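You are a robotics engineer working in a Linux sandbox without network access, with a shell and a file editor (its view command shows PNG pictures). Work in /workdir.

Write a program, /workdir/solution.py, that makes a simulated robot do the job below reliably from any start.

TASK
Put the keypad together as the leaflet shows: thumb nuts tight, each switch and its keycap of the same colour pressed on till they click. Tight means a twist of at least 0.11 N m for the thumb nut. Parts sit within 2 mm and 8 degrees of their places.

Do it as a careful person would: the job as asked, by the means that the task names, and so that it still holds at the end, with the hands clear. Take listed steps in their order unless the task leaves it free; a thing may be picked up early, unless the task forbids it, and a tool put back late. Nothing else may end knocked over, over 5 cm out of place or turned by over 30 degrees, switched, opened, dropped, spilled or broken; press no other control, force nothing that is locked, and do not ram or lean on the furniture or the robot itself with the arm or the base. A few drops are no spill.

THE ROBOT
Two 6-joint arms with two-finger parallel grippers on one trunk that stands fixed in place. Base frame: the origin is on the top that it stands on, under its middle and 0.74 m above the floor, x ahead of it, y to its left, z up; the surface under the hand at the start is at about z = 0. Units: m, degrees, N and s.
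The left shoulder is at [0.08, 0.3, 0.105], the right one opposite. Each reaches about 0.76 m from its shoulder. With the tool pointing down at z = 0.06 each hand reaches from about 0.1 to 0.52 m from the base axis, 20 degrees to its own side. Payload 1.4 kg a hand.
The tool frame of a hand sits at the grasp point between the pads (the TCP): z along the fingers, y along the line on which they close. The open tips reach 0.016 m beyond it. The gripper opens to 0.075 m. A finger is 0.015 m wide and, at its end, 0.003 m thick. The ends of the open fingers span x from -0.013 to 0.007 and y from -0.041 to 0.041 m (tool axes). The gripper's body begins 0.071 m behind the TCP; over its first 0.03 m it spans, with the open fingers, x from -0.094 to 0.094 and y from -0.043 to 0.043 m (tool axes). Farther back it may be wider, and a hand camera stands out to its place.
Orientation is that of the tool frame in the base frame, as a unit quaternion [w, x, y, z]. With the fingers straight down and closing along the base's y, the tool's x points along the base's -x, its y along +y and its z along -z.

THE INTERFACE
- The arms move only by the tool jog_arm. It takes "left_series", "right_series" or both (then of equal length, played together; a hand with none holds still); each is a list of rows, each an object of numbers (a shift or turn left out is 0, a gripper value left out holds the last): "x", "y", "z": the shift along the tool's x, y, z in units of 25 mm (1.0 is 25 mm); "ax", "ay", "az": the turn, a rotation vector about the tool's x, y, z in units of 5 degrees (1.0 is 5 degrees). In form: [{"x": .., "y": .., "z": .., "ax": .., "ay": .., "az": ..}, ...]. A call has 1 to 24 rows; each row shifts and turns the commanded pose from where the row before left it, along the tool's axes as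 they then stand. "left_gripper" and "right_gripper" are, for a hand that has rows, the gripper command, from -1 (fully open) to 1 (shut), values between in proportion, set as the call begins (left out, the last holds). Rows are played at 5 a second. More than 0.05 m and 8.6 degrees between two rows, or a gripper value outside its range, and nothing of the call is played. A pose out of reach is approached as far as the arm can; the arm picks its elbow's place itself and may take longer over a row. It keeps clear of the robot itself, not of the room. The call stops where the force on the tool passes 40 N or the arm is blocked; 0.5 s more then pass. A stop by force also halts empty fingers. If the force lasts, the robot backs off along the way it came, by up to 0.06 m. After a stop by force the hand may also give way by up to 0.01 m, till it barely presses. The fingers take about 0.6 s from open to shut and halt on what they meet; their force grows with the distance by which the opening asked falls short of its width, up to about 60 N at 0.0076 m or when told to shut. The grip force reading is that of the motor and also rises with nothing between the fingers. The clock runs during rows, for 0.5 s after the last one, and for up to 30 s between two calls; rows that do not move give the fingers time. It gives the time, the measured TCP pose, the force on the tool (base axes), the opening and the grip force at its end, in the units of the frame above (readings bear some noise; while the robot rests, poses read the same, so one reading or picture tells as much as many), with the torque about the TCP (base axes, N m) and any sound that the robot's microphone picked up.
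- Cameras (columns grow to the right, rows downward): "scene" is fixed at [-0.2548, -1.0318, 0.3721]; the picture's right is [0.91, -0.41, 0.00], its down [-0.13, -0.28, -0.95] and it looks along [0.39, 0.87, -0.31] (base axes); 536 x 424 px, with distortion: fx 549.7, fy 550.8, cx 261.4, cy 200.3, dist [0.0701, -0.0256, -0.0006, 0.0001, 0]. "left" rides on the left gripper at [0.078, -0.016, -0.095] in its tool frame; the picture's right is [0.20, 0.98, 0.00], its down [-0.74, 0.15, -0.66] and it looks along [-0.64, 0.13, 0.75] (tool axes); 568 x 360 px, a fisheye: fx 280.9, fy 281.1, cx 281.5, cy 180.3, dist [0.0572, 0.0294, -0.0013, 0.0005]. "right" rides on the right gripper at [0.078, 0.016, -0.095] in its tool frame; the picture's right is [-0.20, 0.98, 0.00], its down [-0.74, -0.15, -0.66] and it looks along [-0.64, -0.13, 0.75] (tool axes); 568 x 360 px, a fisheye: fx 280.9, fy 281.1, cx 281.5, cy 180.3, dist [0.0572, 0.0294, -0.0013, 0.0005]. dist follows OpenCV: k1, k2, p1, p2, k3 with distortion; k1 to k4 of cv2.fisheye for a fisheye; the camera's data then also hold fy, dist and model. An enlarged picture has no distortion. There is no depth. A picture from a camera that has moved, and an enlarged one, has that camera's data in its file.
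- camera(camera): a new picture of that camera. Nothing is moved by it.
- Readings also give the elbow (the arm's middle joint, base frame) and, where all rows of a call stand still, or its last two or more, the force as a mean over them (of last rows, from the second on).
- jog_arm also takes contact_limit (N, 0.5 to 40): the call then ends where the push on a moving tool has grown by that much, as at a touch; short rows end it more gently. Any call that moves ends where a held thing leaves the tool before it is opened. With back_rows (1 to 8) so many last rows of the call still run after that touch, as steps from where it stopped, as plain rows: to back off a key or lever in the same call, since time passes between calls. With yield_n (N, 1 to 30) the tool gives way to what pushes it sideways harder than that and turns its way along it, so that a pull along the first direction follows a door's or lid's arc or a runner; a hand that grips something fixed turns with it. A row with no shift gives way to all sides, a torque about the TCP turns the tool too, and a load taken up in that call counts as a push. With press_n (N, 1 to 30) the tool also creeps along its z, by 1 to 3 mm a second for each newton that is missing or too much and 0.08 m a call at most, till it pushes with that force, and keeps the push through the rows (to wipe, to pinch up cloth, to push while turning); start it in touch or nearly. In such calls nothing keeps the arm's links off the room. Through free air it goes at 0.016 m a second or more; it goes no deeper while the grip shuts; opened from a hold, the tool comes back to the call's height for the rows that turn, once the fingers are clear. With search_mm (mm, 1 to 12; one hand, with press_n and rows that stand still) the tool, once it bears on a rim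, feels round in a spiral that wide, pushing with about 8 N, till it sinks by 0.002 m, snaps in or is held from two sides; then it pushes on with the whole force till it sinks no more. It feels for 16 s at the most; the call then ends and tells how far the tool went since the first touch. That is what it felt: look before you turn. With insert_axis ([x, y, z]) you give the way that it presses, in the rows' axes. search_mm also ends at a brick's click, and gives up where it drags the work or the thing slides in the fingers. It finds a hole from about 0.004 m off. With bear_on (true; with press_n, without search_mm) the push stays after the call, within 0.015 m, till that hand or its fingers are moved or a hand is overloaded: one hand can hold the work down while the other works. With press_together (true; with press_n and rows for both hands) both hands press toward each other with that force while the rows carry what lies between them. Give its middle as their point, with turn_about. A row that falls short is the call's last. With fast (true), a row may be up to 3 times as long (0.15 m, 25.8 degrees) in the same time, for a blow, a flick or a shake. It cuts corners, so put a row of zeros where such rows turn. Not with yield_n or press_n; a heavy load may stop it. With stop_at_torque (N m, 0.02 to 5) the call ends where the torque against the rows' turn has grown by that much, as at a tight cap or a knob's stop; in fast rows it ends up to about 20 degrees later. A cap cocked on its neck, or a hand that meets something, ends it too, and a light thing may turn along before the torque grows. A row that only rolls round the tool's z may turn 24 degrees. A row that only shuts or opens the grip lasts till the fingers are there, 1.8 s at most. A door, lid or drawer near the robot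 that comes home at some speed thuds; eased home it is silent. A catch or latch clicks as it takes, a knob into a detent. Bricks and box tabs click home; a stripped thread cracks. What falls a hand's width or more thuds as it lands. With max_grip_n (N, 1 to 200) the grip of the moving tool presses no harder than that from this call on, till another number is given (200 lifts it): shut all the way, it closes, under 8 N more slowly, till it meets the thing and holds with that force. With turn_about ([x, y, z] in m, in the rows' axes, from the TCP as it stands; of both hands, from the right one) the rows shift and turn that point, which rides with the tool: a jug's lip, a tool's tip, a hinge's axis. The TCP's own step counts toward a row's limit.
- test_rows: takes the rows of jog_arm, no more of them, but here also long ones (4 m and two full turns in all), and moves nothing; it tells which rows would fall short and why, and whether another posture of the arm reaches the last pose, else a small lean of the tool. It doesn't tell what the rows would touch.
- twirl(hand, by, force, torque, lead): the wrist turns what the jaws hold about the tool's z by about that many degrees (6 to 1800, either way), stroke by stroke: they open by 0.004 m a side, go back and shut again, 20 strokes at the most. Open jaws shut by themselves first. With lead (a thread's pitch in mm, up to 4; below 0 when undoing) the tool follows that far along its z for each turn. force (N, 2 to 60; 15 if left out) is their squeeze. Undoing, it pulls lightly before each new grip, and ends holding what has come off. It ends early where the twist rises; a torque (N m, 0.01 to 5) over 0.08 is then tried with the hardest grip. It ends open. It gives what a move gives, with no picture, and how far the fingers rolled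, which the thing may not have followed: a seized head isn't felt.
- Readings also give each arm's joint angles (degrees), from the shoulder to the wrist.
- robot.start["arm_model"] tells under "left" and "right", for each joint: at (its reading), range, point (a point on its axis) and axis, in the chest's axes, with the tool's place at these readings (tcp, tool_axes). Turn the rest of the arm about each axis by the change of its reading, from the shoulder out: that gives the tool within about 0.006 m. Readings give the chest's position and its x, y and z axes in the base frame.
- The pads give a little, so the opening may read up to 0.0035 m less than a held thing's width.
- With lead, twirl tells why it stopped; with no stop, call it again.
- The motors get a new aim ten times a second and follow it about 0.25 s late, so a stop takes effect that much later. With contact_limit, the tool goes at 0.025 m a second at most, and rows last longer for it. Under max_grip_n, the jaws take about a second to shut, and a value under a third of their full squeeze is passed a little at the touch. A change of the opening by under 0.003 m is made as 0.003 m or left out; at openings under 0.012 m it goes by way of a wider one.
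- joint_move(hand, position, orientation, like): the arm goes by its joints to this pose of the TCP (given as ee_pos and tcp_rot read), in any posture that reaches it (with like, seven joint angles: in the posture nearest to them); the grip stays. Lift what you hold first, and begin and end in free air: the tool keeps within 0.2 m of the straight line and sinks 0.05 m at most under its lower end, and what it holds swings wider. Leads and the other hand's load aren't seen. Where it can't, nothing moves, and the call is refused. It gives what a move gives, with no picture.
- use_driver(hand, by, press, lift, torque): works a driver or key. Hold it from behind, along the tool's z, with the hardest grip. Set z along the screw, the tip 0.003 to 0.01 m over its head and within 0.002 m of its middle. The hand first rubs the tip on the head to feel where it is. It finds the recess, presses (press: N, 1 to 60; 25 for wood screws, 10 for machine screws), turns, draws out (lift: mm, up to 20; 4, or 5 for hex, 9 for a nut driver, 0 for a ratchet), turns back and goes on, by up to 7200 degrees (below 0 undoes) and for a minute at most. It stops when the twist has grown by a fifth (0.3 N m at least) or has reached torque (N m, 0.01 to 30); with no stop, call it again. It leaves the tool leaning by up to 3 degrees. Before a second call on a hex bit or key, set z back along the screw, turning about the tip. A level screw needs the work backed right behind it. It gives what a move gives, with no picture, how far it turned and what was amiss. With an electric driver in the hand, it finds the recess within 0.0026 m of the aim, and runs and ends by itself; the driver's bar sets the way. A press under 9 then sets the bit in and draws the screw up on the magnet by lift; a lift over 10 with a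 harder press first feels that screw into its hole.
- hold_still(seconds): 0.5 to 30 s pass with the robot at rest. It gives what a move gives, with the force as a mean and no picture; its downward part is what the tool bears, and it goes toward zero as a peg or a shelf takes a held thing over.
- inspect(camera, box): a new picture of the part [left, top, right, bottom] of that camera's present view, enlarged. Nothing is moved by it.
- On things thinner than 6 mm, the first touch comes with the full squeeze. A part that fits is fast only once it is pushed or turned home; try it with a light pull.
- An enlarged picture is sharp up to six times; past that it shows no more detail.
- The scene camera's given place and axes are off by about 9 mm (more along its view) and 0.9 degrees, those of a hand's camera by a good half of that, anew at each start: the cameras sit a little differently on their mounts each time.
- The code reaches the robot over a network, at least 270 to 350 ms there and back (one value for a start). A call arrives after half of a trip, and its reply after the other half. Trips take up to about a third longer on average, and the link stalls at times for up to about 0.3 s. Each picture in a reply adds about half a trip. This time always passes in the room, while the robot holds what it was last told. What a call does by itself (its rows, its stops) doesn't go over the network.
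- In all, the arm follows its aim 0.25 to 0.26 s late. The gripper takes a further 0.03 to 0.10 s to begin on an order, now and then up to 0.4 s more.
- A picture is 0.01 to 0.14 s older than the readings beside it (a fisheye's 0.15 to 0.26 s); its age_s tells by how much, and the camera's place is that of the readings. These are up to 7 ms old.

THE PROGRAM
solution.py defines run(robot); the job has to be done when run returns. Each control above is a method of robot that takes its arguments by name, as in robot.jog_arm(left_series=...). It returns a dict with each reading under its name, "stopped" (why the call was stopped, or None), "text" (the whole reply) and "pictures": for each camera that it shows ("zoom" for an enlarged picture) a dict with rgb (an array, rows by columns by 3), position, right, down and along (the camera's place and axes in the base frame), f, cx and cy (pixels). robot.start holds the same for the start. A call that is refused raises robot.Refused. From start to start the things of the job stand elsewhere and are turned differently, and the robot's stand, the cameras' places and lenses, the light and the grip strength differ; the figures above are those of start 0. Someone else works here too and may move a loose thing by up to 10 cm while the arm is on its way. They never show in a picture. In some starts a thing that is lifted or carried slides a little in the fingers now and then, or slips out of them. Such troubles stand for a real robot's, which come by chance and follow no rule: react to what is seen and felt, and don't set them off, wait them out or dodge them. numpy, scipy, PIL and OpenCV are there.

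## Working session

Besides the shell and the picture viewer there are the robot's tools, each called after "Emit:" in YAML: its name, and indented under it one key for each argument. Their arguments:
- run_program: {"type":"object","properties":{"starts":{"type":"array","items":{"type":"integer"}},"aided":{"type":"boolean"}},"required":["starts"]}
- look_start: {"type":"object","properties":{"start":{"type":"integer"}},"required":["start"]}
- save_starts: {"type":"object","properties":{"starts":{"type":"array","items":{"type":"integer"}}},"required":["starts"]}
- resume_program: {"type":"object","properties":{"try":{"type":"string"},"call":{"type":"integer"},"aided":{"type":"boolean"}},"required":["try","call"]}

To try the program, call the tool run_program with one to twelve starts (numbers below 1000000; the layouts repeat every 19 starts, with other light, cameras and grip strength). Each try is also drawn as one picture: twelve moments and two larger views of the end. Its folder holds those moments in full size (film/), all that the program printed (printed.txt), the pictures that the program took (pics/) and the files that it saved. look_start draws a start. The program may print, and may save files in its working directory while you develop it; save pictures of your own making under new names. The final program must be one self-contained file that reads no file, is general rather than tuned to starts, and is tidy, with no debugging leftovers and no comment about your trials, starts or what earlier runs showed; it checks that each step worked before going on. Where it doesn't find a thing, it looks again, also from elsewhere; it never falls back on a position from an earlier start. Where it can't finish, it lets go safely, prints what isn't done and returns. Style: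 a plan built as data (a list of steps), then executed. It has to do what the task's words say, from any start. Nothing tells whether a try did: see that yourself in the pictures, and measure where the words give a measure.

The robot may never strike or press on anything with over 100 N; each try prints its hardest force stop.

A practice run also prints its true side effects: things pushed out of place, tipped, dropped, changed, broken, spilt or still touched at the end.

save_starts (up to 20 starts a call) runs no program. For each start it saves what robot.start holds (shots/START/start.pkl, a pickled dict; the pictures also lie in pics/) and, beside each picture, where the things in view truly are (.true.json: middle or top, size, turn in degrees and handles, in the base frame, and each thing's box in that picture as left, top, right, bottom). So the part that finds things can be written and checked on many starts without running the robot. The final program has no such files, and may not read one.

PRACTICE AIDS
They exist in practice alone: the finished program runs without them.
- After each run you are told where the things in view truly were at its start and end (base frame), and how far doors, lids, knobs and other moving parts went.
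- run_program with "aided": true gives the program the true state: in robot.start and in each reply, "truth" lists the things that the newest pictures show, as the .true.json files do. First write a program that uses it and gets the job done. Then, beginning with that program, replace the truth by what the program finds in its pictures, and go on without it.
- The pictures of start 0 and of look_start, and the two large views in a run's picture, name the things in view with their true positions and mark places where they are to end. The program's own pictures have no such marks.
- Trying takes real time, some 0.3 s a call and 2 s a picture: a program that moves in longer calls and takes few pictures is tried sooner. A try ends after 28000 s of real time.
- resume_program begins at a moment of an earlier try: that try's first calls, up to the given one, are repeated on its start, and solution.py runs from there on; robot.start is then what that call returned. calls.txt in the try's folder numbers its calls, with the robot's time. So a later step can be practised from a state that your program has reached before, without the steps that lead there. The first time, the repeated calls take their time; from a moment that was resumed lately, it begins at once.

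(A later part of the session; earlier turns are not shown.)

```bash
cd /workdir && ls && wc -l src/* *.py && cat solution.py && cat exp.py
```

```text
__pycache__
dev.py
dev2.py
exp.py
fing.pkl
geo.py
kin.py
lib.py
mont.py
o1.txt
o2.txt
pics
rect.py
runs
shots
solution.py
src
start0
t1.py
t10.py
t11.py
t12.py
t2.py
t3.py
t4.py
t5.py
t6.py
t7.py
t8.py
t9.py
v
x_boardplate.py
x_switch.py
   95 src/a_geom.py
  184 src/b_shapes.py
  233 src/c_fit.py
   68 src/d_chain.py
  237 src/e_arm.py
   80 dev.py
   48 dev2.py
  119 exp.py
   89 geo.py
   46 kin.py
   27 lib.py
   14 mont.py
   22 rect.py
   22 solution.py
   15 t1.py
    9 t10.py
    9 t11.py
   45 t12.py
   65 t2.py
   54 t3.py
   65 t4.py
   22 t5.py
   29 t6.py
    8 t7.py
   35 t8.py
   36 t9.py
   38 x_boardplate.py
   30 x_switch.py
 1744 total
import sys; sys.path.insert(0,'/workdir')
from exp import *
from exp import print
def run(robot):
    s=S.load(robot,'/workdir/runs/022_start2/c_keycap.pkl'); L,R=s.arms; log=[]
    L.move(raised(L.pose,0.07))
    def best(a,z,place):
        c=[]
        for r in range(0,360,10):
            Rm=swing(Z,z)@rot(Z*r*DEG); T=pose(Rm,place(Rm)); q=a.joints(T)
            if q is not None: c.append((abs(q[5]),T))
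        return min(c,key=lambda c:c[0])[1]
    P=np.array([0.33,0.03,0.25])
    s.go(R,raised(R.pose,0.08)); s.go(L,best(L,unit([0.3,-1,0]),lambda Rm:P))
    for d in ([-0.3,1,0],[-0.1,1,-0.35],[0.2,1,0]):
        d=unit(d); c=[]
        for r in range(0,360,10):
            Rm=swing(Z,d)@rot(Z*r*DEG)@rot(Y*20*DEG); T=pose(Rm,P-0.17*d-Rm@R.mount[:3,3]); q=R.joints(T)
            if q is not None: c.append((abs(q[5]),T))
        if not c: continue
        T=min(c,key=lambda c:c[0])[1]; s.go(R,T); R.move(T,rest=1); v=R.look(apply(L.pose@L.grip,(0,0,0.004)),0.025); s.dbg(v,[],'under'); log.append((v.rgb,v.f,v.c,v.eye,L.pose@L.grip))
    pickle.dump(log,open('u.pkl','wb'))
from lib import *
import lib,builtins
def print(*a,**k):
    with open('log.txt','a') as f: builtins.print(*a,**k,file=f)
SH={'case':case_shape(),'board':board_shape(),'plate':plate_shape(),'nut':nut_shape(),'switch':switch_shape(),'keycap':keycap_shape()}
HUE=dict(red=0,orange=24,yellow=48,green=135,blue=222,purple=278,brass=38)
class DevLink(Link):
    def __init__(s,robot): super().__init__(robot); s.n=0; s.truth={}; s.note(robot.start); s.verbose=False
    def note(s,r):
        for t in r.get('truth') or []:
            k=t['name']
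            if k=='thumb nut':
                near=[n for n in s.truth if n.startswith('nut') and norm(np.subtract(s.truth[n]['centre'],t['centre']))<0.03]
                k=near[0] if near else 'nut%d'%len([n for n in s.truth if n.startswith('nut')])
            s.truth[k]=t
    def call(s,control,**k):
        r=super().call(control,**k); s.n+=1; s.note(r)
        extra=[l for l in r['text'].split('\n') if not l.startswith(('t:','left_','right_','chest','left joints','right joints','truth')) and 'its own' not in l and 'stops so far' not in l]
        if extra or r['stopped']: print('   [%d %s]'%(s.n,control),r['stopped'],extra)
        return r
    def __getstate__(s): return {k:v for k,v in s.__dict__.items() if k!='robot'}
class S:
    def __init__(s,robot):
        s.link=DevLink(robot); s.L,s.R=s.arms=[Arm(s.link,n) for n in('left','right')]; s.cal=Calibration(s.arms); s.k=0; s.rel={}
    def save(s,name):
        pickle.dump(s,open(name+'.pkl','wb')); print('CHECKPOINT',name,'call',s.link.n)
    @staticmethod
    def load(robot,path):
        s=pickle.load(open(path,'rb')); s.link.robot=robot; return s
    def cyl(s,a,az,r,z,roll=0): return pose(rot(Z*a.side*(az+roll)*DEG)@DOWN,[0.06+r*np.cos(az*DEG),a.side*(0.3+r*np.sin(az*DEG)),z])
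    def go(s,a,T): a.follow([a.joints(T)])
    def dbg(s,view,items,tag):
        im=None; os.makedirs('dbg',exist_ok=True)
        for sh,T,hid in items: im=draw(view,sh,T,hid,im)
        if im is None: im=np.uint8(255*(view.rgb[:,:,::-1]/255.)**0.7)
        s.k+=1; cv2.imwrite(f'dbg/{s.link.n:03d}_{tag}.jpg',im,[1,92])
    def cue(s,v,colour):
        hsv=cv2.cvtColor(cv2.GaussianBlur(v.rgb,(0,0),1).astype(np.float32)/255,cv2.COLOR_RGB2HSV); hue=HUE[colour]
        v.cues['tint']=np.float32((np.abs(wrap(hsv[...,0]-hue))<22)&(hsv[...,1]>(0.55 if 20<hue<60 else 0.42)))
    def find(s,a,kind,T,key=None,reach=0.04,height=None,tag=''):
        sh=SH[kind]; big=kind in('case','board','plate'); v=a.look(apply(T,sh.corners),reach*0.6)
        fl=overhead(v,apply(T,sh.middle),0.16 if big else 0.045,0.00125 if big else 0.0003)
        c=match_shape(fl,sh,T,range(-9,10,3),(0.9,0.95,1,1.05,1.1),3,v.hiders,reach)
        f=max((fit_shape([v],sh,X_,(4,3,2,1,0.5) if big else (1.5,1,0.6,0.3),v.hiders,None if big else (X_,(.02,)*3,(3,3,20))) for _,X_ in c),key=lambda f:f.score)
        s.dbg(v,[(sh,f.T,v.hiders)],tag or kind); local=inv(v.tool)@f.T
        if key: s.cal.add(v,f,sh.middle,key,True,height)
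        T=a.corrected(v.read,v.q)@local; print(' find',kind,round(f.score,2),six(T),a.errors[3:6]); return T
    def track(s,a,sh,T,hiders=(),points=None,margin=0.006,reaches=(2.5,1.5,0.8,0.4),tag='',colour=None,v=None,prior=None):
        v=v or a.look(apply(T,sh.corners) if points is None else points,margin)
        if colour: s.cue(v,colour)
        hid=v.hiders+list(hiders); f=fit_shape([v],sh,T,reaches,hid,prior); s.dbg(v,[(sh,f.T,hid)],tag); f.view=v
        return f
    def show(s,a,msg=''):
        r=s.link.readings; n=a.name
        print(' ',msg,'pose',(a.pose[:3,3]*1e3).round(1),'F',r[n+'_ft_force'],'T',r[n+'_torque'],'w',r[n+'_grip_width'],r[n+'_gripper_force'])
    def truth(s,*names):
        for n in names:
            t=s.link.truth[n]; print('  TRUTH',n,t['centre'],t['yaw'],t['tilt'],t['foot_top_z'],{k:v for k,v in t.items() if k not in('name','centre','yaw','tilt','foot_top_z','size','box')})
def grasp(x,tip_z,yaw):
    """tool pose in the part's frame"""
    return shift(x*MM,0,tip_z*MM+TIP)@turn(Z,yaw)@pose(DOWN)@shift(-1.5*MM)
def choose(a,P,Q,gs):
    def slack(g):
        qs=[a.joints(T@g) for T in (P,raised(P,0.04),Q,raised(Q,0.03))]
        return -1e3 if any(q is None for q in qs) else -max(abs(q[5]) for q in qs)
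    g=max(gs,key=slack); assert slack(g)>-1e3; return g
def pick(s,a,kind,P,Q,gs,width,key,height=None,colour=None,force=40):
    sh=SH[kind]; g=choose(a,P,Q,gs); a.open(0.075)
    s.go(a,raised(P@g,0.045)); P=s.find(a,kind,P,key,height=height)
    a.settle(raised(P@g,0.02),1*MM); a.open(width+0.012)
    f=s.track(a,sh,P,tag='pre',colour=colour); P=f.T; print(' pre',round(f.score,2),six(P))
    a.move(raised(P@g,0.006)); a.settle(P@g); s.show(a,'down'); print('  err',six(inv(P@g)@a.pose))
    a.shut(force); s.show(a,'shut'); a.move(raised(a.pose,0.025)); s.show(a,'up')
    f=s.track(a,sh,a.pose@inv(g),tag='held',colour=colour); a.grip=inv(f.view.tool)@f.T; a.part=kind
    print(' held',round(f.score,2),six(g@a.grip)); return g
def sight(s,a,ref,C,points=None,margin=0.006,tight=False,tag='ref',extra=(),colour=None):
    before=a.pose; v=a.look(apply(C,ref.corners if points is None else points),margin)
    hid=v.hiders+list(extra)+([(SH[a.part],v.tool@a.grip)] if a.part else [])
    pr=(C,(1*MM,1*MM,0.4*MM),(0.2,0.2,0.4)) if tight else (C,(3*MM,3*MM,1.5*MM),(0.4,0.4,1))
    fs=[fit_shape([v],ref,C@shift(x*MM,y*MM),(2.5,1.5,1,0.5),hid,pr) for x,y in ((0,0),(3,0),(-3,0),(6,0),(-6,0),(0,3),(0,-3))]; f=max(fs,key=lambda f:f.score); print('   ',[round(float(g.score),2) for g in fs]); f.view=v; items=[(ref,f.T,hid)]
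    msg=''
    if a.part:
        if colour: s.cue(v,colour)
        H=v.tool@a.grip; g=fit_shape([v],SH[a.part],H,(0.8,0.4),v.hiders,(H,(0.3*MM,)*3,(0.3,)*3)); items.append((SH[a.part],g.T,v.hiders))
        msg=f'held {g.score:.2f} {six(inv(H)@g.T)}'
        if g.score>0.6: a.grip=inv(v.tool)@g.T
    s.dbg(v,items,tag); print(f' sight {f.score:.2f} n{f.seen:.0f} dC',six(inv(C)@f.T),msg,'creep %.1f'%(gap(before,v.tool)[0]/MM)); return f
def steer(s,a,T,within=0.25,tries=10,ends=0.0):
    for k in range(tries):
        a.move(T if k==0 else blend(a.pose,T,0.8),rest=1); e=six(inv(T@a.grip)@a.pose@a.grip)
        if np.hypot(e[0],abs(e[1])+abs(e[5])*DEG*ends)<within and abs(e[2])<0.5: break
    print('  steer',k+1,e)
def descend(s,a,T,heights):
    for h in heights:
        a.move(raised(T,h*MM)); print('  h',h,'err',six(inv(T@a.grip)@a.pose@a.grip),'F',s.link.readings[a.name+'_ft_force'])
def wiggle(a,radius,turns=3):
    t=np.linspace(0,1,23); z=radius*np.minimum(t*1.2,1)*np.exp(2j*np.pi*turns*t); z=np.r_[z,0]
    a.play([{'x':d.real/25,'y':d.imag/25} for d in np.diff(z)])
def push(a,world,**k):
    d=a.read[:3,:3].T@np.asarray(world,float)/0.025; return a.play([dict(zip('xyz',d.tolist())),{'z':0}],**k)
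def rel(a,G): return six(inv(G)@a.pose@a.grip)
def align(s,a,ref,C,site,lift,within=0.5,ends=0,points=None,margin=0.006,colour=None,tries=5):
    for k in range(tries):
        for j in range(3):
            a.move(raised(C@site,lift*MM)@inv(a.grip),rest=1); e=rel(a,C@site)
            if np.hypot(e[0],abs(e[1])+abs(e[5])*DEG*ends)<within and abs(e[2]-lift)<0.8: break
        C=sight(s,a,ref,C,points=points,margin=margin,colour=colour).T; e=rel(a,C@site); print('  rel',e)
        if np.hypot(e[0],abs(e[1])+abs(e[5])*DEG*ends)<within*1.3 and abs(e[2]-lift)<1: break
    return C
def sink(s,a,G,step=1.5,lag=2.0,floor=-1):
    z0=rel(a,G)[2]; sent=0; wig=0
    while True:
        push(a,-step*MM*Z); sent+=step; e=rel(a,G); behind=sent-(z0-e[2]); print('  sink',e,'lag %.1f'%behind,s.link.readings[a.name+'_ft_force'])
        while behind>lag and e[2]>0.8 and wig<3:
            wig+=1; wiggle(a,0.6+0.6*wig); e=rel(a,G); behind=sent-(z0-e[2]); print('  wiggled',e,'lag %.1f'%behind,s.link.readings[a.name+'_ft_force'])
        if behind>lag or e[2]<floor: return e,behind
def sweep(a,N,hand,angles,**k):
    Ts=[N@turn(Z,t)@hand for t in angles]; P=[a.to_read(T,a.joints(T,-3)) for T in Ts]
    return a.play([row_between(*p) for p in zip(P,P[1:])],**k)
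```

```bash
cd /workdir && cat src/a_geom.py src/b_shapes.py src/c_fit.py
```

```text
import functools
import itertools
from dataclasses import dataclass, field

import cv2
import numpy as np
from scipy.spatial import ConvexHull
from scipy.spatial.transform import Rotation

MM = 0.001
DEG = np.pi / 180
X, Y, Z = np.eye(3)


# ---------------------------------------------------------------- geometry

def rot(vector):
    """Rotation matrix of a rotation vector."""
    return cv2.Rodrigues(np.asarray(vector, float))[0]


def rotvec(matrix):
    return Rotation.from_matrix(matrix).as_rotvec()


def pose(R=None, p=(0, 0, 0)):
    T = np.eye(4)
    if R is not None:
        T[:3, :3] = R
    T[:3, 3] = p
    return T


def shift(x=0.0, y=0.0, z=0.0):
    return pose(p=(x, y, z))


def turn(axis, degrees):
    return pose(rot(np.asarray(axis, float) * degrees * DEG))


def inv(T):
    return pose(T[:3, :3].T, -T[:3, :3].T @ T[:3, 3])


def apply(T, points):
    return np.asarray(points, float) @ T[:3, :3].T + T[:3, 3]


def unit(v):
    v = np.asarray(v, float)
    return v / np.maximum(np.linalg.norm(v, axis=-1, keepdims=True), 1e-12)


def norm(v):
    return float(np.linalg.norm(v))


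def angle(a, b):
    """Angle between two directions, in degrees."""
    return float(np.arccos(np.clip(unit(a) @ unit(b), -1, 1)) / DEG)


def heading(v):
    return float(np.arctan2(v[1], v[0]) / DEG)


def wrap(degrees, period=360.0):
    return (degrees + period / 2) % period - period / 2


def swing(a, b):
    """The shortest rotation that takes direction a to direction b."""
    axis = np.cross(unit(a), unit(b))
    if norm(axis) < 1e-9:
        axis = np.cross(a, X if abs(unit(a)[0]) < 0.9 else Y)
    return rot(unit(axis) * angle(a, b) * DEG)


def gap(A, B):
    """Distance (m) and angle (degrees) between two poses."""
    return norm(A[:3, 3] - B[:3, 3]), norm(rotvec(A[:3, :3].T @ B[:3, :3])) / DEG


def blend(A, B, share):
    w = rotvec(A[:3, :3].T @ B[:3, :3])
    return pose(A[:3, :3] @ rot(w * share), A[:3, 3] + share * (B[:3, 3] - A[:3, 3]))


def raised(T, dz):
    return shift(z=dz) @ T


def at_height(T, z):
    return raised(T, z - T[2, 3])


# ---------------------------------------------------------------- shapes of the parts

class Shape:
    """Convex solids and painted lines (given in mm), with points sampled along their edges."""

    def __init__(self, step):
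        self.step, self.solids, self.rows = step, [], []

    def _sample(self, a, b, n1, n2, out, smooth, cue, weight):
        length = norm(b - a)
        count = max(1, round(length / self.step))
        for share in (np.arange(count) + 0.5) / count:
            self.rows.append(((a + share * (b - a)) * MM, unit(b - a), n1, n2, out, smooth, cue,
                              weight * min(1.0, length / count / self.step)))

    def solid(self, corners, cue="", weight=1.0, edges=True, opaque=True):
        """A convex body. cue tells what its outline is known by; weight 0 only hides things."""
        corners = np.asarray(corners, float)
        hull = ConvexHull(corners)
        planes = np.unique(hull.equations.round(5), axis=0)
        if opaque:
            self.solids.append((planes[:, :3], -planes[:, 3] * MM, corners[hull.vertices] * MM, cue))
        for i, neighbours in enumerate(hull.neighbors if weight else []):
            for j in neighbours[neighbours > i]:
                n1, n2 = hull.equations[i, :3], hull.equations[j, :3]
                if n1 @ n2 < 0.99995:
                    a, b = corners[np.intersect1d(hull.simplices[i], hull.simplices[j])[:2]]
                    smooth = n1 @ n2 > 0.8 or not edges
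                    self._sample(a, b, n1, n2, unit(n1 + n2), smooth, cue, weight)
        return self

    def paint(self, outline, z, cue="", weight=1.0, facing=Z):
        """A closed line in a level face, anticlockwise."""
        points = np.c_[outline, np.full(len(outline), z)]
        for a, b in zip(points, np.roll(points, -1, 0)):
            self._sample(a, b, facing, facing, unit(np.cross(b - a, Z)), False, cue, weight)
        return self

    def done(self, columns=None):
        (self.points, self.tangents, self.n1, self.n2, self.out, self.smooth, self.cue,
         self.weight) = columns or (np.array(column) for column in zip(*self.rows))
        self.painted = np.all(self.n1 == self.n2, axis=1)
        self.corners = np.vstack([solid[2] for solid in self.solids])
        self.middle = (self.corners.min(0) + self.corners.max(0)) / 2
        return self

    def hull(self, cue=None):
        corners = np.vstack([s[2] for s in self.solids if cue in (None, s[3])])
        return corners[ConvexHull(corners).vertices]

    def hides(self, eye, points):
        """Which of the points lie behind one of the solids, seen from the eye (own frame)."""
        hidden = np.zeros(len(points), bool)
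        rays = eye - points
        for normals, offsets, _, _ in self.solids:
            outside = points @ normals.T - offsets + 0.06 * MM
            closing = rays @ normals.T
            with np.errstate(divide="ignore", invalid="ignore"):
                t = -outside / closing
            enter = np.where(closing < 0, t, 0).max(1).clip(0)
            leave = np.where(closing > 0, t, 1).min(1).clip(None, 1)
            hidden |= (enter < leave) & ~((closing == 0) & (outside > 0)).any(1)
        return hidden


def oblong(length, width, radius=0.0, at=(0, 0), arcs=4):
    """Outline of a rectangle with rounded corners."""
    points = []
    for k, sign in enumerate(((1, 1), (-1, 1), (-1, -1), (1, -1))):
        centre = np.multiply(sign, (length / 2 - radius, width / 2 - radius)) + at
        for a in (k + np.linspace(0, 1, arcs if radius else 1)) * np.pi / 2:
            points.append(centre + radius * np.array([np.cos(a), np.sin(a)]))
    return np.array(points)


def circle(diameter, at=(0, 0), sides=24):
    a = np.arange(sides) * 2 * np.pi / sides
    return np.c_[np.cos(a), np.sin(a)] * diameter / 2 + at


def loft(*levels):
    """Corners of a body given as (height, outline) levels."""
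    return np.vstack([np.c_[outline, np.full(len(outline), z)] for z, outline in levels])


def prism(outline, bottom, top):
    return loft((bottom, outline), (top, outline))


def joined(placed):
    """One shape made of several, each given with its pose."""
    whole, columns = Shape(0), []
    for shape, T in placed:
        R, p = T[:3, :3], T[:3, 3]
        whole.solids += [(n @ R.T, d + n @ R.T @ p, apply(T, corners), cue) for n, d, corners, cue in shape.solids]
        columns.append([apply(T, shape.points), *(v @ R.T for v in (shape.tangents, shape.n1, shape.n2, shape.out)),
                        shape.smooth, shape.cue, shape.weight])
    return whole.done([np.concatenate(column) for column in zip(*columns)])


COLOURS = ("red", "orange", "yellow", "green", "blue", "purple")
HOLES = (np.arange(6) - 2.5) * 19.05
STUDS = (-86.0, 86.0)
FINGER = ((16, -3.7, 7.0, 2.8), (2.3, -16.2, 7.0, 5.3), (-11.3, -25.7, 7.1, 7.6), (-45, -40, 7.45, 21.3),
          (-71, -40, 7.5, 30))  # along the tool's z: back edge, front edge and thickness


def case_shape():
    """The white stripe is on the -y side."""
    shape = Shape(1.5).solid(prism(oblong(203, 53.15, 5), 0.8, 11.3), weight=0.5)
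    shape.solid(prism(oblong(116, 18), 11.3, 15.1), weight=0.5)
    for x in STUDS:
        shape.solid(prism(circle(16, (x, 0)), 11.3, 18), weight=2)
        stud = circle(4.93, (x, 0), 16)
        shape.solid(loft((18, stud), (29, stud), (29.6, circle(3.7, (x, 0), 16))), weight=1.5)
    for sign in itertools.product((-1, 1), repeat=2):
        shape.solid(prism(oblong(8.8, 3, at=np.multiply(sign, (61.7, 16.5))), 11.3, 16.4), weight=0.5)
        shape.solid(prism(oblong(3, 8.7, at=np.multiply(sign, (64.6, 13.65))), 11.3, 16.4), weight=0.5)
    return shape.paint(oblong(50.2, 4.4, at=(0, -24.2)), 11.4, "light", 2).done()


def board_shape():
    """The white stripe is on the -y side."""
    shape = Shape(1.2).solid(prism(oblong(126.1, 30), 0, 1.6))
    for x in HOLES:
        shape.paint(circle(4.2, (x, 0), 8), 1.6, "dark", 0.7)
        for at in ((x - 4, 3.2), (x + 2.5, 5.25)):
            shape.paint(oblong(3.3, 2.75, at=at), 1.8, "light", 0.7)
    return shape.paint(oblong(50.3, 4.3, at=(0, -13.05)), 1.7, "light", 1.5).done()


def plate_shape():
    outline = oblong(194, 34, 4.2)
    shape = Shape(1.5).solid(prism(outline, 0, 4), weight=0.7, opaque=False)
    for side in (-1, 1):
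        end = np.vstack([outline[outline[:, 0] > 0], [(HOLES[-1] + 7.2, y) for y in (-17, 17)]])
        shape.solid(prism(end * side, 0, 4), weight=0)
        shape.solid(prism(oblong(112, 9.8, at=(0, side * 12.1)), 0, 4), weight=0)
        shape.paint(circle(5.8, (side * STUDS[1], 0), 12), 4, "dark", 2)
    for x in HOLES:
        shape.paint(oblong(14.4, 14.4, at=(x, 0)), 4).paint(oblong(14.4, 14.4, at=(x, 0)), 0)
    for x in (HOLES[1:] + HOLES[:-1]) / 2:
        shape.solid(prism(oblong(4.65, 15, at=(x, 0)), 0, 4), weight=0)
    return shape.done()


def nut_shape():
    """The collar is underneath."""
    shape = Shape(0.6).solid(prism(circle(11, sides=32), 0, 3), "tint")
    rim = circle(18, sides=40)
    shape.solid(loft((3, rim), (11.4, rim), (12, circle(16.8, sides=40))), "tint")
    return shape.paint(circle(5.8), 12).paint(circle(5.6), 0, facing=-Z).done()


def switch_shape():
    def square(side, radius=0.85):
        return oblong(side, side, radius)

    shape = Shape(0.6).solid(loft((0, square(12.8)), (1.15, square(14.1)), (4.5, square(14.1))), "dark", 0.4)
    shape.solid(prism(square(15.6, 0.4), 4.5, 5.7), "tint")
    shape.solid(loft((5.7, square(14.1)), (8, square(13.5)), (11.1, square(11.3))), "tint")
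    shape.solid(prism(square(5.35, 0), 11.1, 12.2), "pale")
    for sides in ((4.1, 1.3), (1.3, 4.1)):
        shape.solid(prism(oblong(*sides), 12.2, 16.15), "pale")
    return shape.done()


def keycap_shape():
    body = loft((0, oblong(18, 18, 1.3)), (4.85, oblong(17.75, 17.75, 1.3)), (11.7, oblong(14.15, 14.15, 1.4)))
    shape = Shape(0.6).solid(body, "tint")
    return shape.paint(circle(7.35), 11.7, "pale").paint(circle(4.6)[::-1], 11.7, "pale").done()


@functools.lru_cache(None)
def jaws(opening_mm):
    """The fingers and the gripper's body, in the tool frame."""
    shape = Shape(1.0).solid(prism(oblong(60, 140, at=(-22, 0)), -110, -71), weight=0)
    levels = [(z, np.array([[back, 0], [front, 0], [front + 0.4, thick], [back + 1, thick]]) + (0, opening_mm / 2))
              for z, back, front, thick in FINGER]
    for side, k in itertools.product((1, -1), range(4)):
        shape.solid(loft(*levels[k:k + 2]) * (1, side, 1), "dark", float(k < 3), edges=False)
    return shape.done()


# ---------------------------------------------------------------- pictures and pose fitting

class View:
    """A picture with its lens and the camera's pose (eye) in the base frame."""

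    def __init__(self, picture, eye):
        self.rgb = np.ascontiguousarray(picture["rgb"]) if "rgb" in picture else None
        self.eye = eye
        self.f = np.array([picture["f"], picture.get("fy", picture["f"])])
        self.c = np.array([picture["cx"], picture["cy"]])
        self.lens = picture.get("model") if "dist" in picture else None
        self.dist = np.asarray(picture.get("dist", ()), float)
        self.cues, self._channels = {}, {}

    @property
    def size(self):
        return np.array(self.rgb.shape[1::-1])

    def project(self, points):
        """Pixels of points of the base frame."""
        P = apply(inv(self.eye), points)
        if self.lens == "fisheye":
            r = np.hypot(P[..., 0], P[..., 1]) + 1e-12
            a = np.arctan2(r, P[..., 2])
            bent = a * np.polyval(np.r_[self.dist[::-1], 1], np.minimum(a, 1.5) ** 2)
            return P[..., :2] * (bent / r)[..., None] * self.f + self.c
        flat = P[..., :2] / np.maximum(P[..., 2:], 1e-3)
        if self.lens:
            r2 = np.minimum((flat ** 2).sum(-1, keepdims=True), 1.0)
            flat = flat * (1 + self.dist[0] * r2 + self.dist[1] * r2 ** 2)
        return flat * self.f + self.c

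    def rays(self, pixels):
        """Directions, in the base frame, in which these pixels look."""
        flat = ((np.asarray(pixels, float) - self.c) / self.f).reshape(-1, 1, 2)
        if self.lens:
            lens = cv2.fisheye if self.lens == "fisheye" else cv2
            flat = lens.undistortPoints(flat, np.eye(3), self.dist)
        rays = unit(np.c_[flat.reshape(-1, 2), np.ones(len(flat))]) @ self.eye[:3, :3].T
        return rays.reshape(np.shape(pixels)[:-1] + (3,))

    def on_level(self, pixels, z):
        """Where the rays of these pixels meet the level z."""
        rays = self.rays(pixels)
        reach = (z - self.eye[2, 3]) / np.minimum(rays[..., 2:], -1e-3)
        return self.eye[:3, 3] + rays * reach

    def inside(self, pixels, margin=0):
        return np.all((pixels >= margin) & (pixels <= self.size - 1 - margin), axis=-1)

    def scale(self, point):
        """Pixels per metre at a point."""
        return self.f[0] / max(apply(inv(self.eye), point)[2], 0.01)

    def channels(self, blur):
        """Brightness, two colour differences and the cue pictures, smoothed."""
        key = blur, tuple(map(id, self.cues.values()))
        if key not in self._channels:
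            r, g, b = self.rgb.astype(np.float32).transpose(2, 0, 1)
            layers = [(r + g + b) / 3, 0.8 * (r - g), 0.7 * ((r + g) / 2 - b), *self.cues.values()]
            self._channels[key] = [cv2.GaussianBlur(np.float32(a), (0, 0), blur) for a in layers]
        return self._channels[key]


@dataclass
class Fit:
    """A fitted pose, the share of its visible edges that were found, and its uncertainty."""
    T: np.ndarray
    score: float = 0.0
    seen: float = 0.0
    cov: np.ndarray = field(default_factory=lambda: np.eye(6))


def visible_edges(view, shape, T, hiders):
    """Indices of the shape's edge points that show in the view, and which of them are outline."""
    eye = apply(inv(T), view.eye[:3, 3])
    toward = unit(eye - shape.points)
    f1, f2 = (toward * shape.n1).sum(1), (toward * shape.n2).sum(1)
    outline = (f1 > 0) != (f2 > 0)
    shown = outline | (~shape.smooth & (f1 > 0.05) & (f2 > 0.05))
    shown &= np.abs((toward * shape.tangents).sum(1)) < 0.97
    index = np.flatnonzero(shown & view.inside(view.project(apply(T, shape.points)), 4))
    index = index[~shape.hides(eye, shape.points[index])]
    for other, where in hiders:
        back = inv(where)
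        index = index[~other.hides(apply(back, view.eye[:3, 3]), apply(back @ T, shape.points[index]))]
    return index, outline[index] | shape.painted[index]


def edge_profiles(view, shape, T, index, outline, reach, use_cues):
    """Edge strength across each edge point: its pixel, the normal, the offsets and the strengths."""
    P = apply(T, shape.points[index])
    pixel = view.project(P)
    along = unit(view.project(P + 1e-4 * shape.tangents[index] @ T[:3, :3].T) - pixel)
    across = along[:, ::-1] * (1, -1)
    outward = view.project(P + 1e-4 * shape.out[index] @ T[:3, :3].T) - pixel
    across *= np.where((across * outward).sum(1) < 0, -1, 1)[:, None]
    stride = 1.0 if reach <= 12 else 2.0 if reach <= 30 else 3.0
    offsets = np.arange(-np.ceil(reach / stride) - 2, np.ceil(reach / stride) + 3) * stride
    grid = pixel[:, None] + offsets[None, :, None] * across[:, None]
    grids = [np.float32(grid + k * 1.5 * stride * along[:, None]) for k in (-1, 0, 1)]
    layers = view.channels(0.8 * stride)[:None if use_cues else 3]
    values = np.array([sum(cv2.remap(a, g, None, cv2.INTER_LINEAR, borderMode=cv2.BORDER_REPLICATE)
                           for g in grids) / 3 for a in layers])
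    drop = values[:, :, :-2] - values[:, :, 2:]
    level = values[0].mean(1, keepdims=True) + 25
    strength = np.sqrt((drop[:3] ** 2).sum(0)) / level
    cue = np.where(outline, shape.cue[index], "")
    for name, sign in (("light", 1), ("dark", -1)):
        strength[cue == name] *= sign * drop[0][cue == name] > 0
    for name, fall in zip(view.cues if use_cues else (), drop[3:]):
        strength[cue == name] = 0.6 * fall[cue == name].clip(0)
    return pixel, across, offsets[1:-1], strength


def edge_peaks(offsets, strength):
    """Local maxima of the profiles: their places to a fraction of a pixel and their weights."""
    left, middle, right = strength[:, :-2], strength[:, 1:-1], strength[:, 2:]
    peak = (middle >= left) & (middle > right) & (middle > 0.02)
    fraction = 0.5 * (left - right) / np.minimum(left - 2 * middle + right, -1e-9)
    place = offsets[1:-1] + (offsets[1] - offsets[0]) * fraction.clip(-0.5, 0.5)
    return place, np.where(peak, middle ** 2 / (middle ** 2 + 0.06 ** 2), 0)


def fit_shape(views, shape, T, reaches, hiders=(), prior=None):
    """Draw the shape onto the edges in the views, searching so far (mm) round by round.

    prior is (pose, spreads of x, y, z in m, spreads of the turns about them in degrees).
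    """
    T0, spread_p, spread_r = prior or (T, (0.03,) * 3, (30,) * 3)
    stiffness = np.diag(1 / np.r_[spread_p, np.multiply(spread_r, DEG)] ** 2)
    result = Fit(T)
    for reach_mm in reaches:
        found = []
        for view in views:
            index, outline = visible_edges(view, shape, T, hiders)
            if len(index):
                scale = view.scale(apply(T, shape.points[index].mean(0)))
                reach = float(np.clip(reach_mm * MM * scale, 2.5, 75))
                pixel, across, *profiles = edge_profiles(view, shape, T, index, outline, reach, reach > 5)
                found.append((view, index, reach, pixel, across, *edge_peaks(*profiles)))
        if not found:
            return Fit(T)
        for sharpness in (0.6, 0.45, 0.33, 0.25):
            centre = apply(T, shape.middle)
            H, hits, total = stiffness.copy(), 0.0, 0.0
            g = stiffness @ np.r_[apply(T0, shape.middle) - centre, rotvec(T0[:3, :3] @ T[:3, :3].T)]
            for view, index, reach, pixel, across, place, merit in found:
                P = apply(T, shape.points[index])
                miss = place - ((view.project(P) - pixel) * across).sum(1)[:, None]
                width = max(reach * sharpness, 0.8)
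                best = np.arange(len(P)), (merit * np.exp(-0.5 * (miss / (1.5 * width)) ** 2)).argmax(1)
                miss, weight = miss[best], shape.weight[index]
                pull = weight * merit[best] / (1 + (miss / width) ** 2) ** 2 / max(width, 1.5) ** 2
                C = apply(inv(view.eye), P)
                grad = across * view.f / C[:, 2:]
                grad = np.c_[grad, -(grad * C[:, :2]).sum(1) / C[:, 2]] @ view.eye[:3, :3].T
                J = np.c_[grad, np.cross(P - centre, grad)]
                H += J.T @ (J * pull[:, None])
                g += J.T @ (pull * miss)
                hits += weight @ (merit[best] * np.exp(-0.5 * (miss / 1.5) ** 2))
                total += weight.sum()
            step = np.linalg.solve(H, g)
            T = pose(p=centre + step[:3]) @ pose(rot(step[3:])) @ pose(p=-centre) @ T
        result = Fit(T, hits / total, total, np.linalg.inv(H))
    return result


def overhead(view, centre, half, grain):
    """The view's picture as if its camera looked straight down, at grain metres a pixel."""
    height, count = view.eye[2, 3] - centre[2], int(2 * half / grain)
    corner = (view.eye[:2, 3] - centre[:2]) * (1, -1) / grain + (count - 1) / 2
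    flat = View({"f": height / grain, "cx": corner[0], "cy": corner[1]},
                pose(np.diag([1.0, -1, -1]), view.eye[:3, 3]))
    points = flat.on_level(np.stack(np.meshgrid(np.arange(count), np.arange(count)), -1), centre[2])
    pixels = view.project(points)
    blur = 0.4 * grain * view.scale(centre)
    source = cv2.GaussianBlur(view.rgb, (0, 0), blur) if blur > 0.6 else view.rgb
    flat.rgb = cv2.remap(source, np.float32(pixels), None, cv2.INTER_LINEAR, borderMode=cv2.BORDER_REPLICATE)
    flat.valid = view.inside(pixels, 2) & (apply(inv(view.eye), points)[..., 2] > 0.01)
    return flat


def edge_field(flat, blur):
    """Edge directions as complex numbers of twice their angle, faint edges counting less."""
    layers = flat.channels(0.8)[:3]
    total = sum((cv2.Sobel(a, -1, 1, 0) + 1j * cv2.Sobel(a, -1, 0, 1)) ** 2 for a in layers)
    total = total / (4 * (cv2.GaussianBlur(layers[0], (0, 0), 3) + 25)) ** 2
    total = np.complex64(total / (np.abs(total) + 0.07 ** 2) * flat.valid)
    pairs = total.view(np.float32).reshape(total.shape + (2,))
    return cv2.GaussianBlur(pairs, (0, 0), blur)


def match_shape(flat, shape, T, turns, scales=(1.0,), count=3, hiders=(), reach=None):
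    """The likeliest poses of a level shape in an overhead view: T shifted, turned and raised."""
    index, _ = visible_edges(flat, shape, T, hiders)
    if len(index) < 8:
        return []
    P, centre = apply(T, shape.points[index]), apply(T, shape.middle)
    middle = flat.project(centre)
    places = (flat.project(P) - middle) @ (1, 1j)
    across = (flat.project(P + 1e-4 * shape.tangents[index] @ T[:3, :3].T) - middle) @ (1, 1j) - places
    across = -across ** 2 / np.abs(across) ** 2 * shape.weight[index] / shape.weight[index].sum()
    field_ = edge_field(flat, 1.2)
    spectrum = cv2.dft(field_)
    size = len(field_)
    columns, rows = np.meshgrid(np.arange(size), np.arange(size))
    allowed = np.hypot(columns - middle[0], rows - middle[1]) * flat.eye[2, 3] / flat.f[0] < (reach or 9)
    found = []
    for degrees, scale in itertools.product(turns, scales):
        spin = np.exp(-1j * degrees * DEG)
        spots = places * spin * scale
        template = np.zeros((size, size), np.complex64)
        np.add.at(template, (np.rint(spots.imag).astype(int) % size, np.rint(spots.real).astype(int) % size),
                  across * spin ** 2)
        product = cv2.mulSpectrums(spectrum, cv2.dft(template.view(np.float32).reshape(size, size, 2)), 0,
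                                   conjB=True)
        scores = cv2.idft(product, flags=cv2.DFT_SCALE)[..., 0] * allowed
        for _ in range(2):
            _, score, _, pixel = cv2.minMaxLoc(scores)
            cv2.circle(scores, pixel, 4, 0, -1)
            level = flat.eye[2, 3] - (flat.eye[2, 3] - centre[2]) / scale
            found.append((score, pose(p=flat.on_level(pixel, level)) @ turn(Z, degrees) @ pose(p=-centre) @ T))
    best = []
    for score, T in sorted(found, key=lambda item: -item[0]):
        pixel = flat.project(apply(T, shape.middle))
        if all(norm(pixel - other) > 4 or gap(T, B)[1] > 20 for _, B, other in best):
            best.append((score, T, pixel))
            if len(best) == count:
                break
    return [item[:2] for item in best]
```

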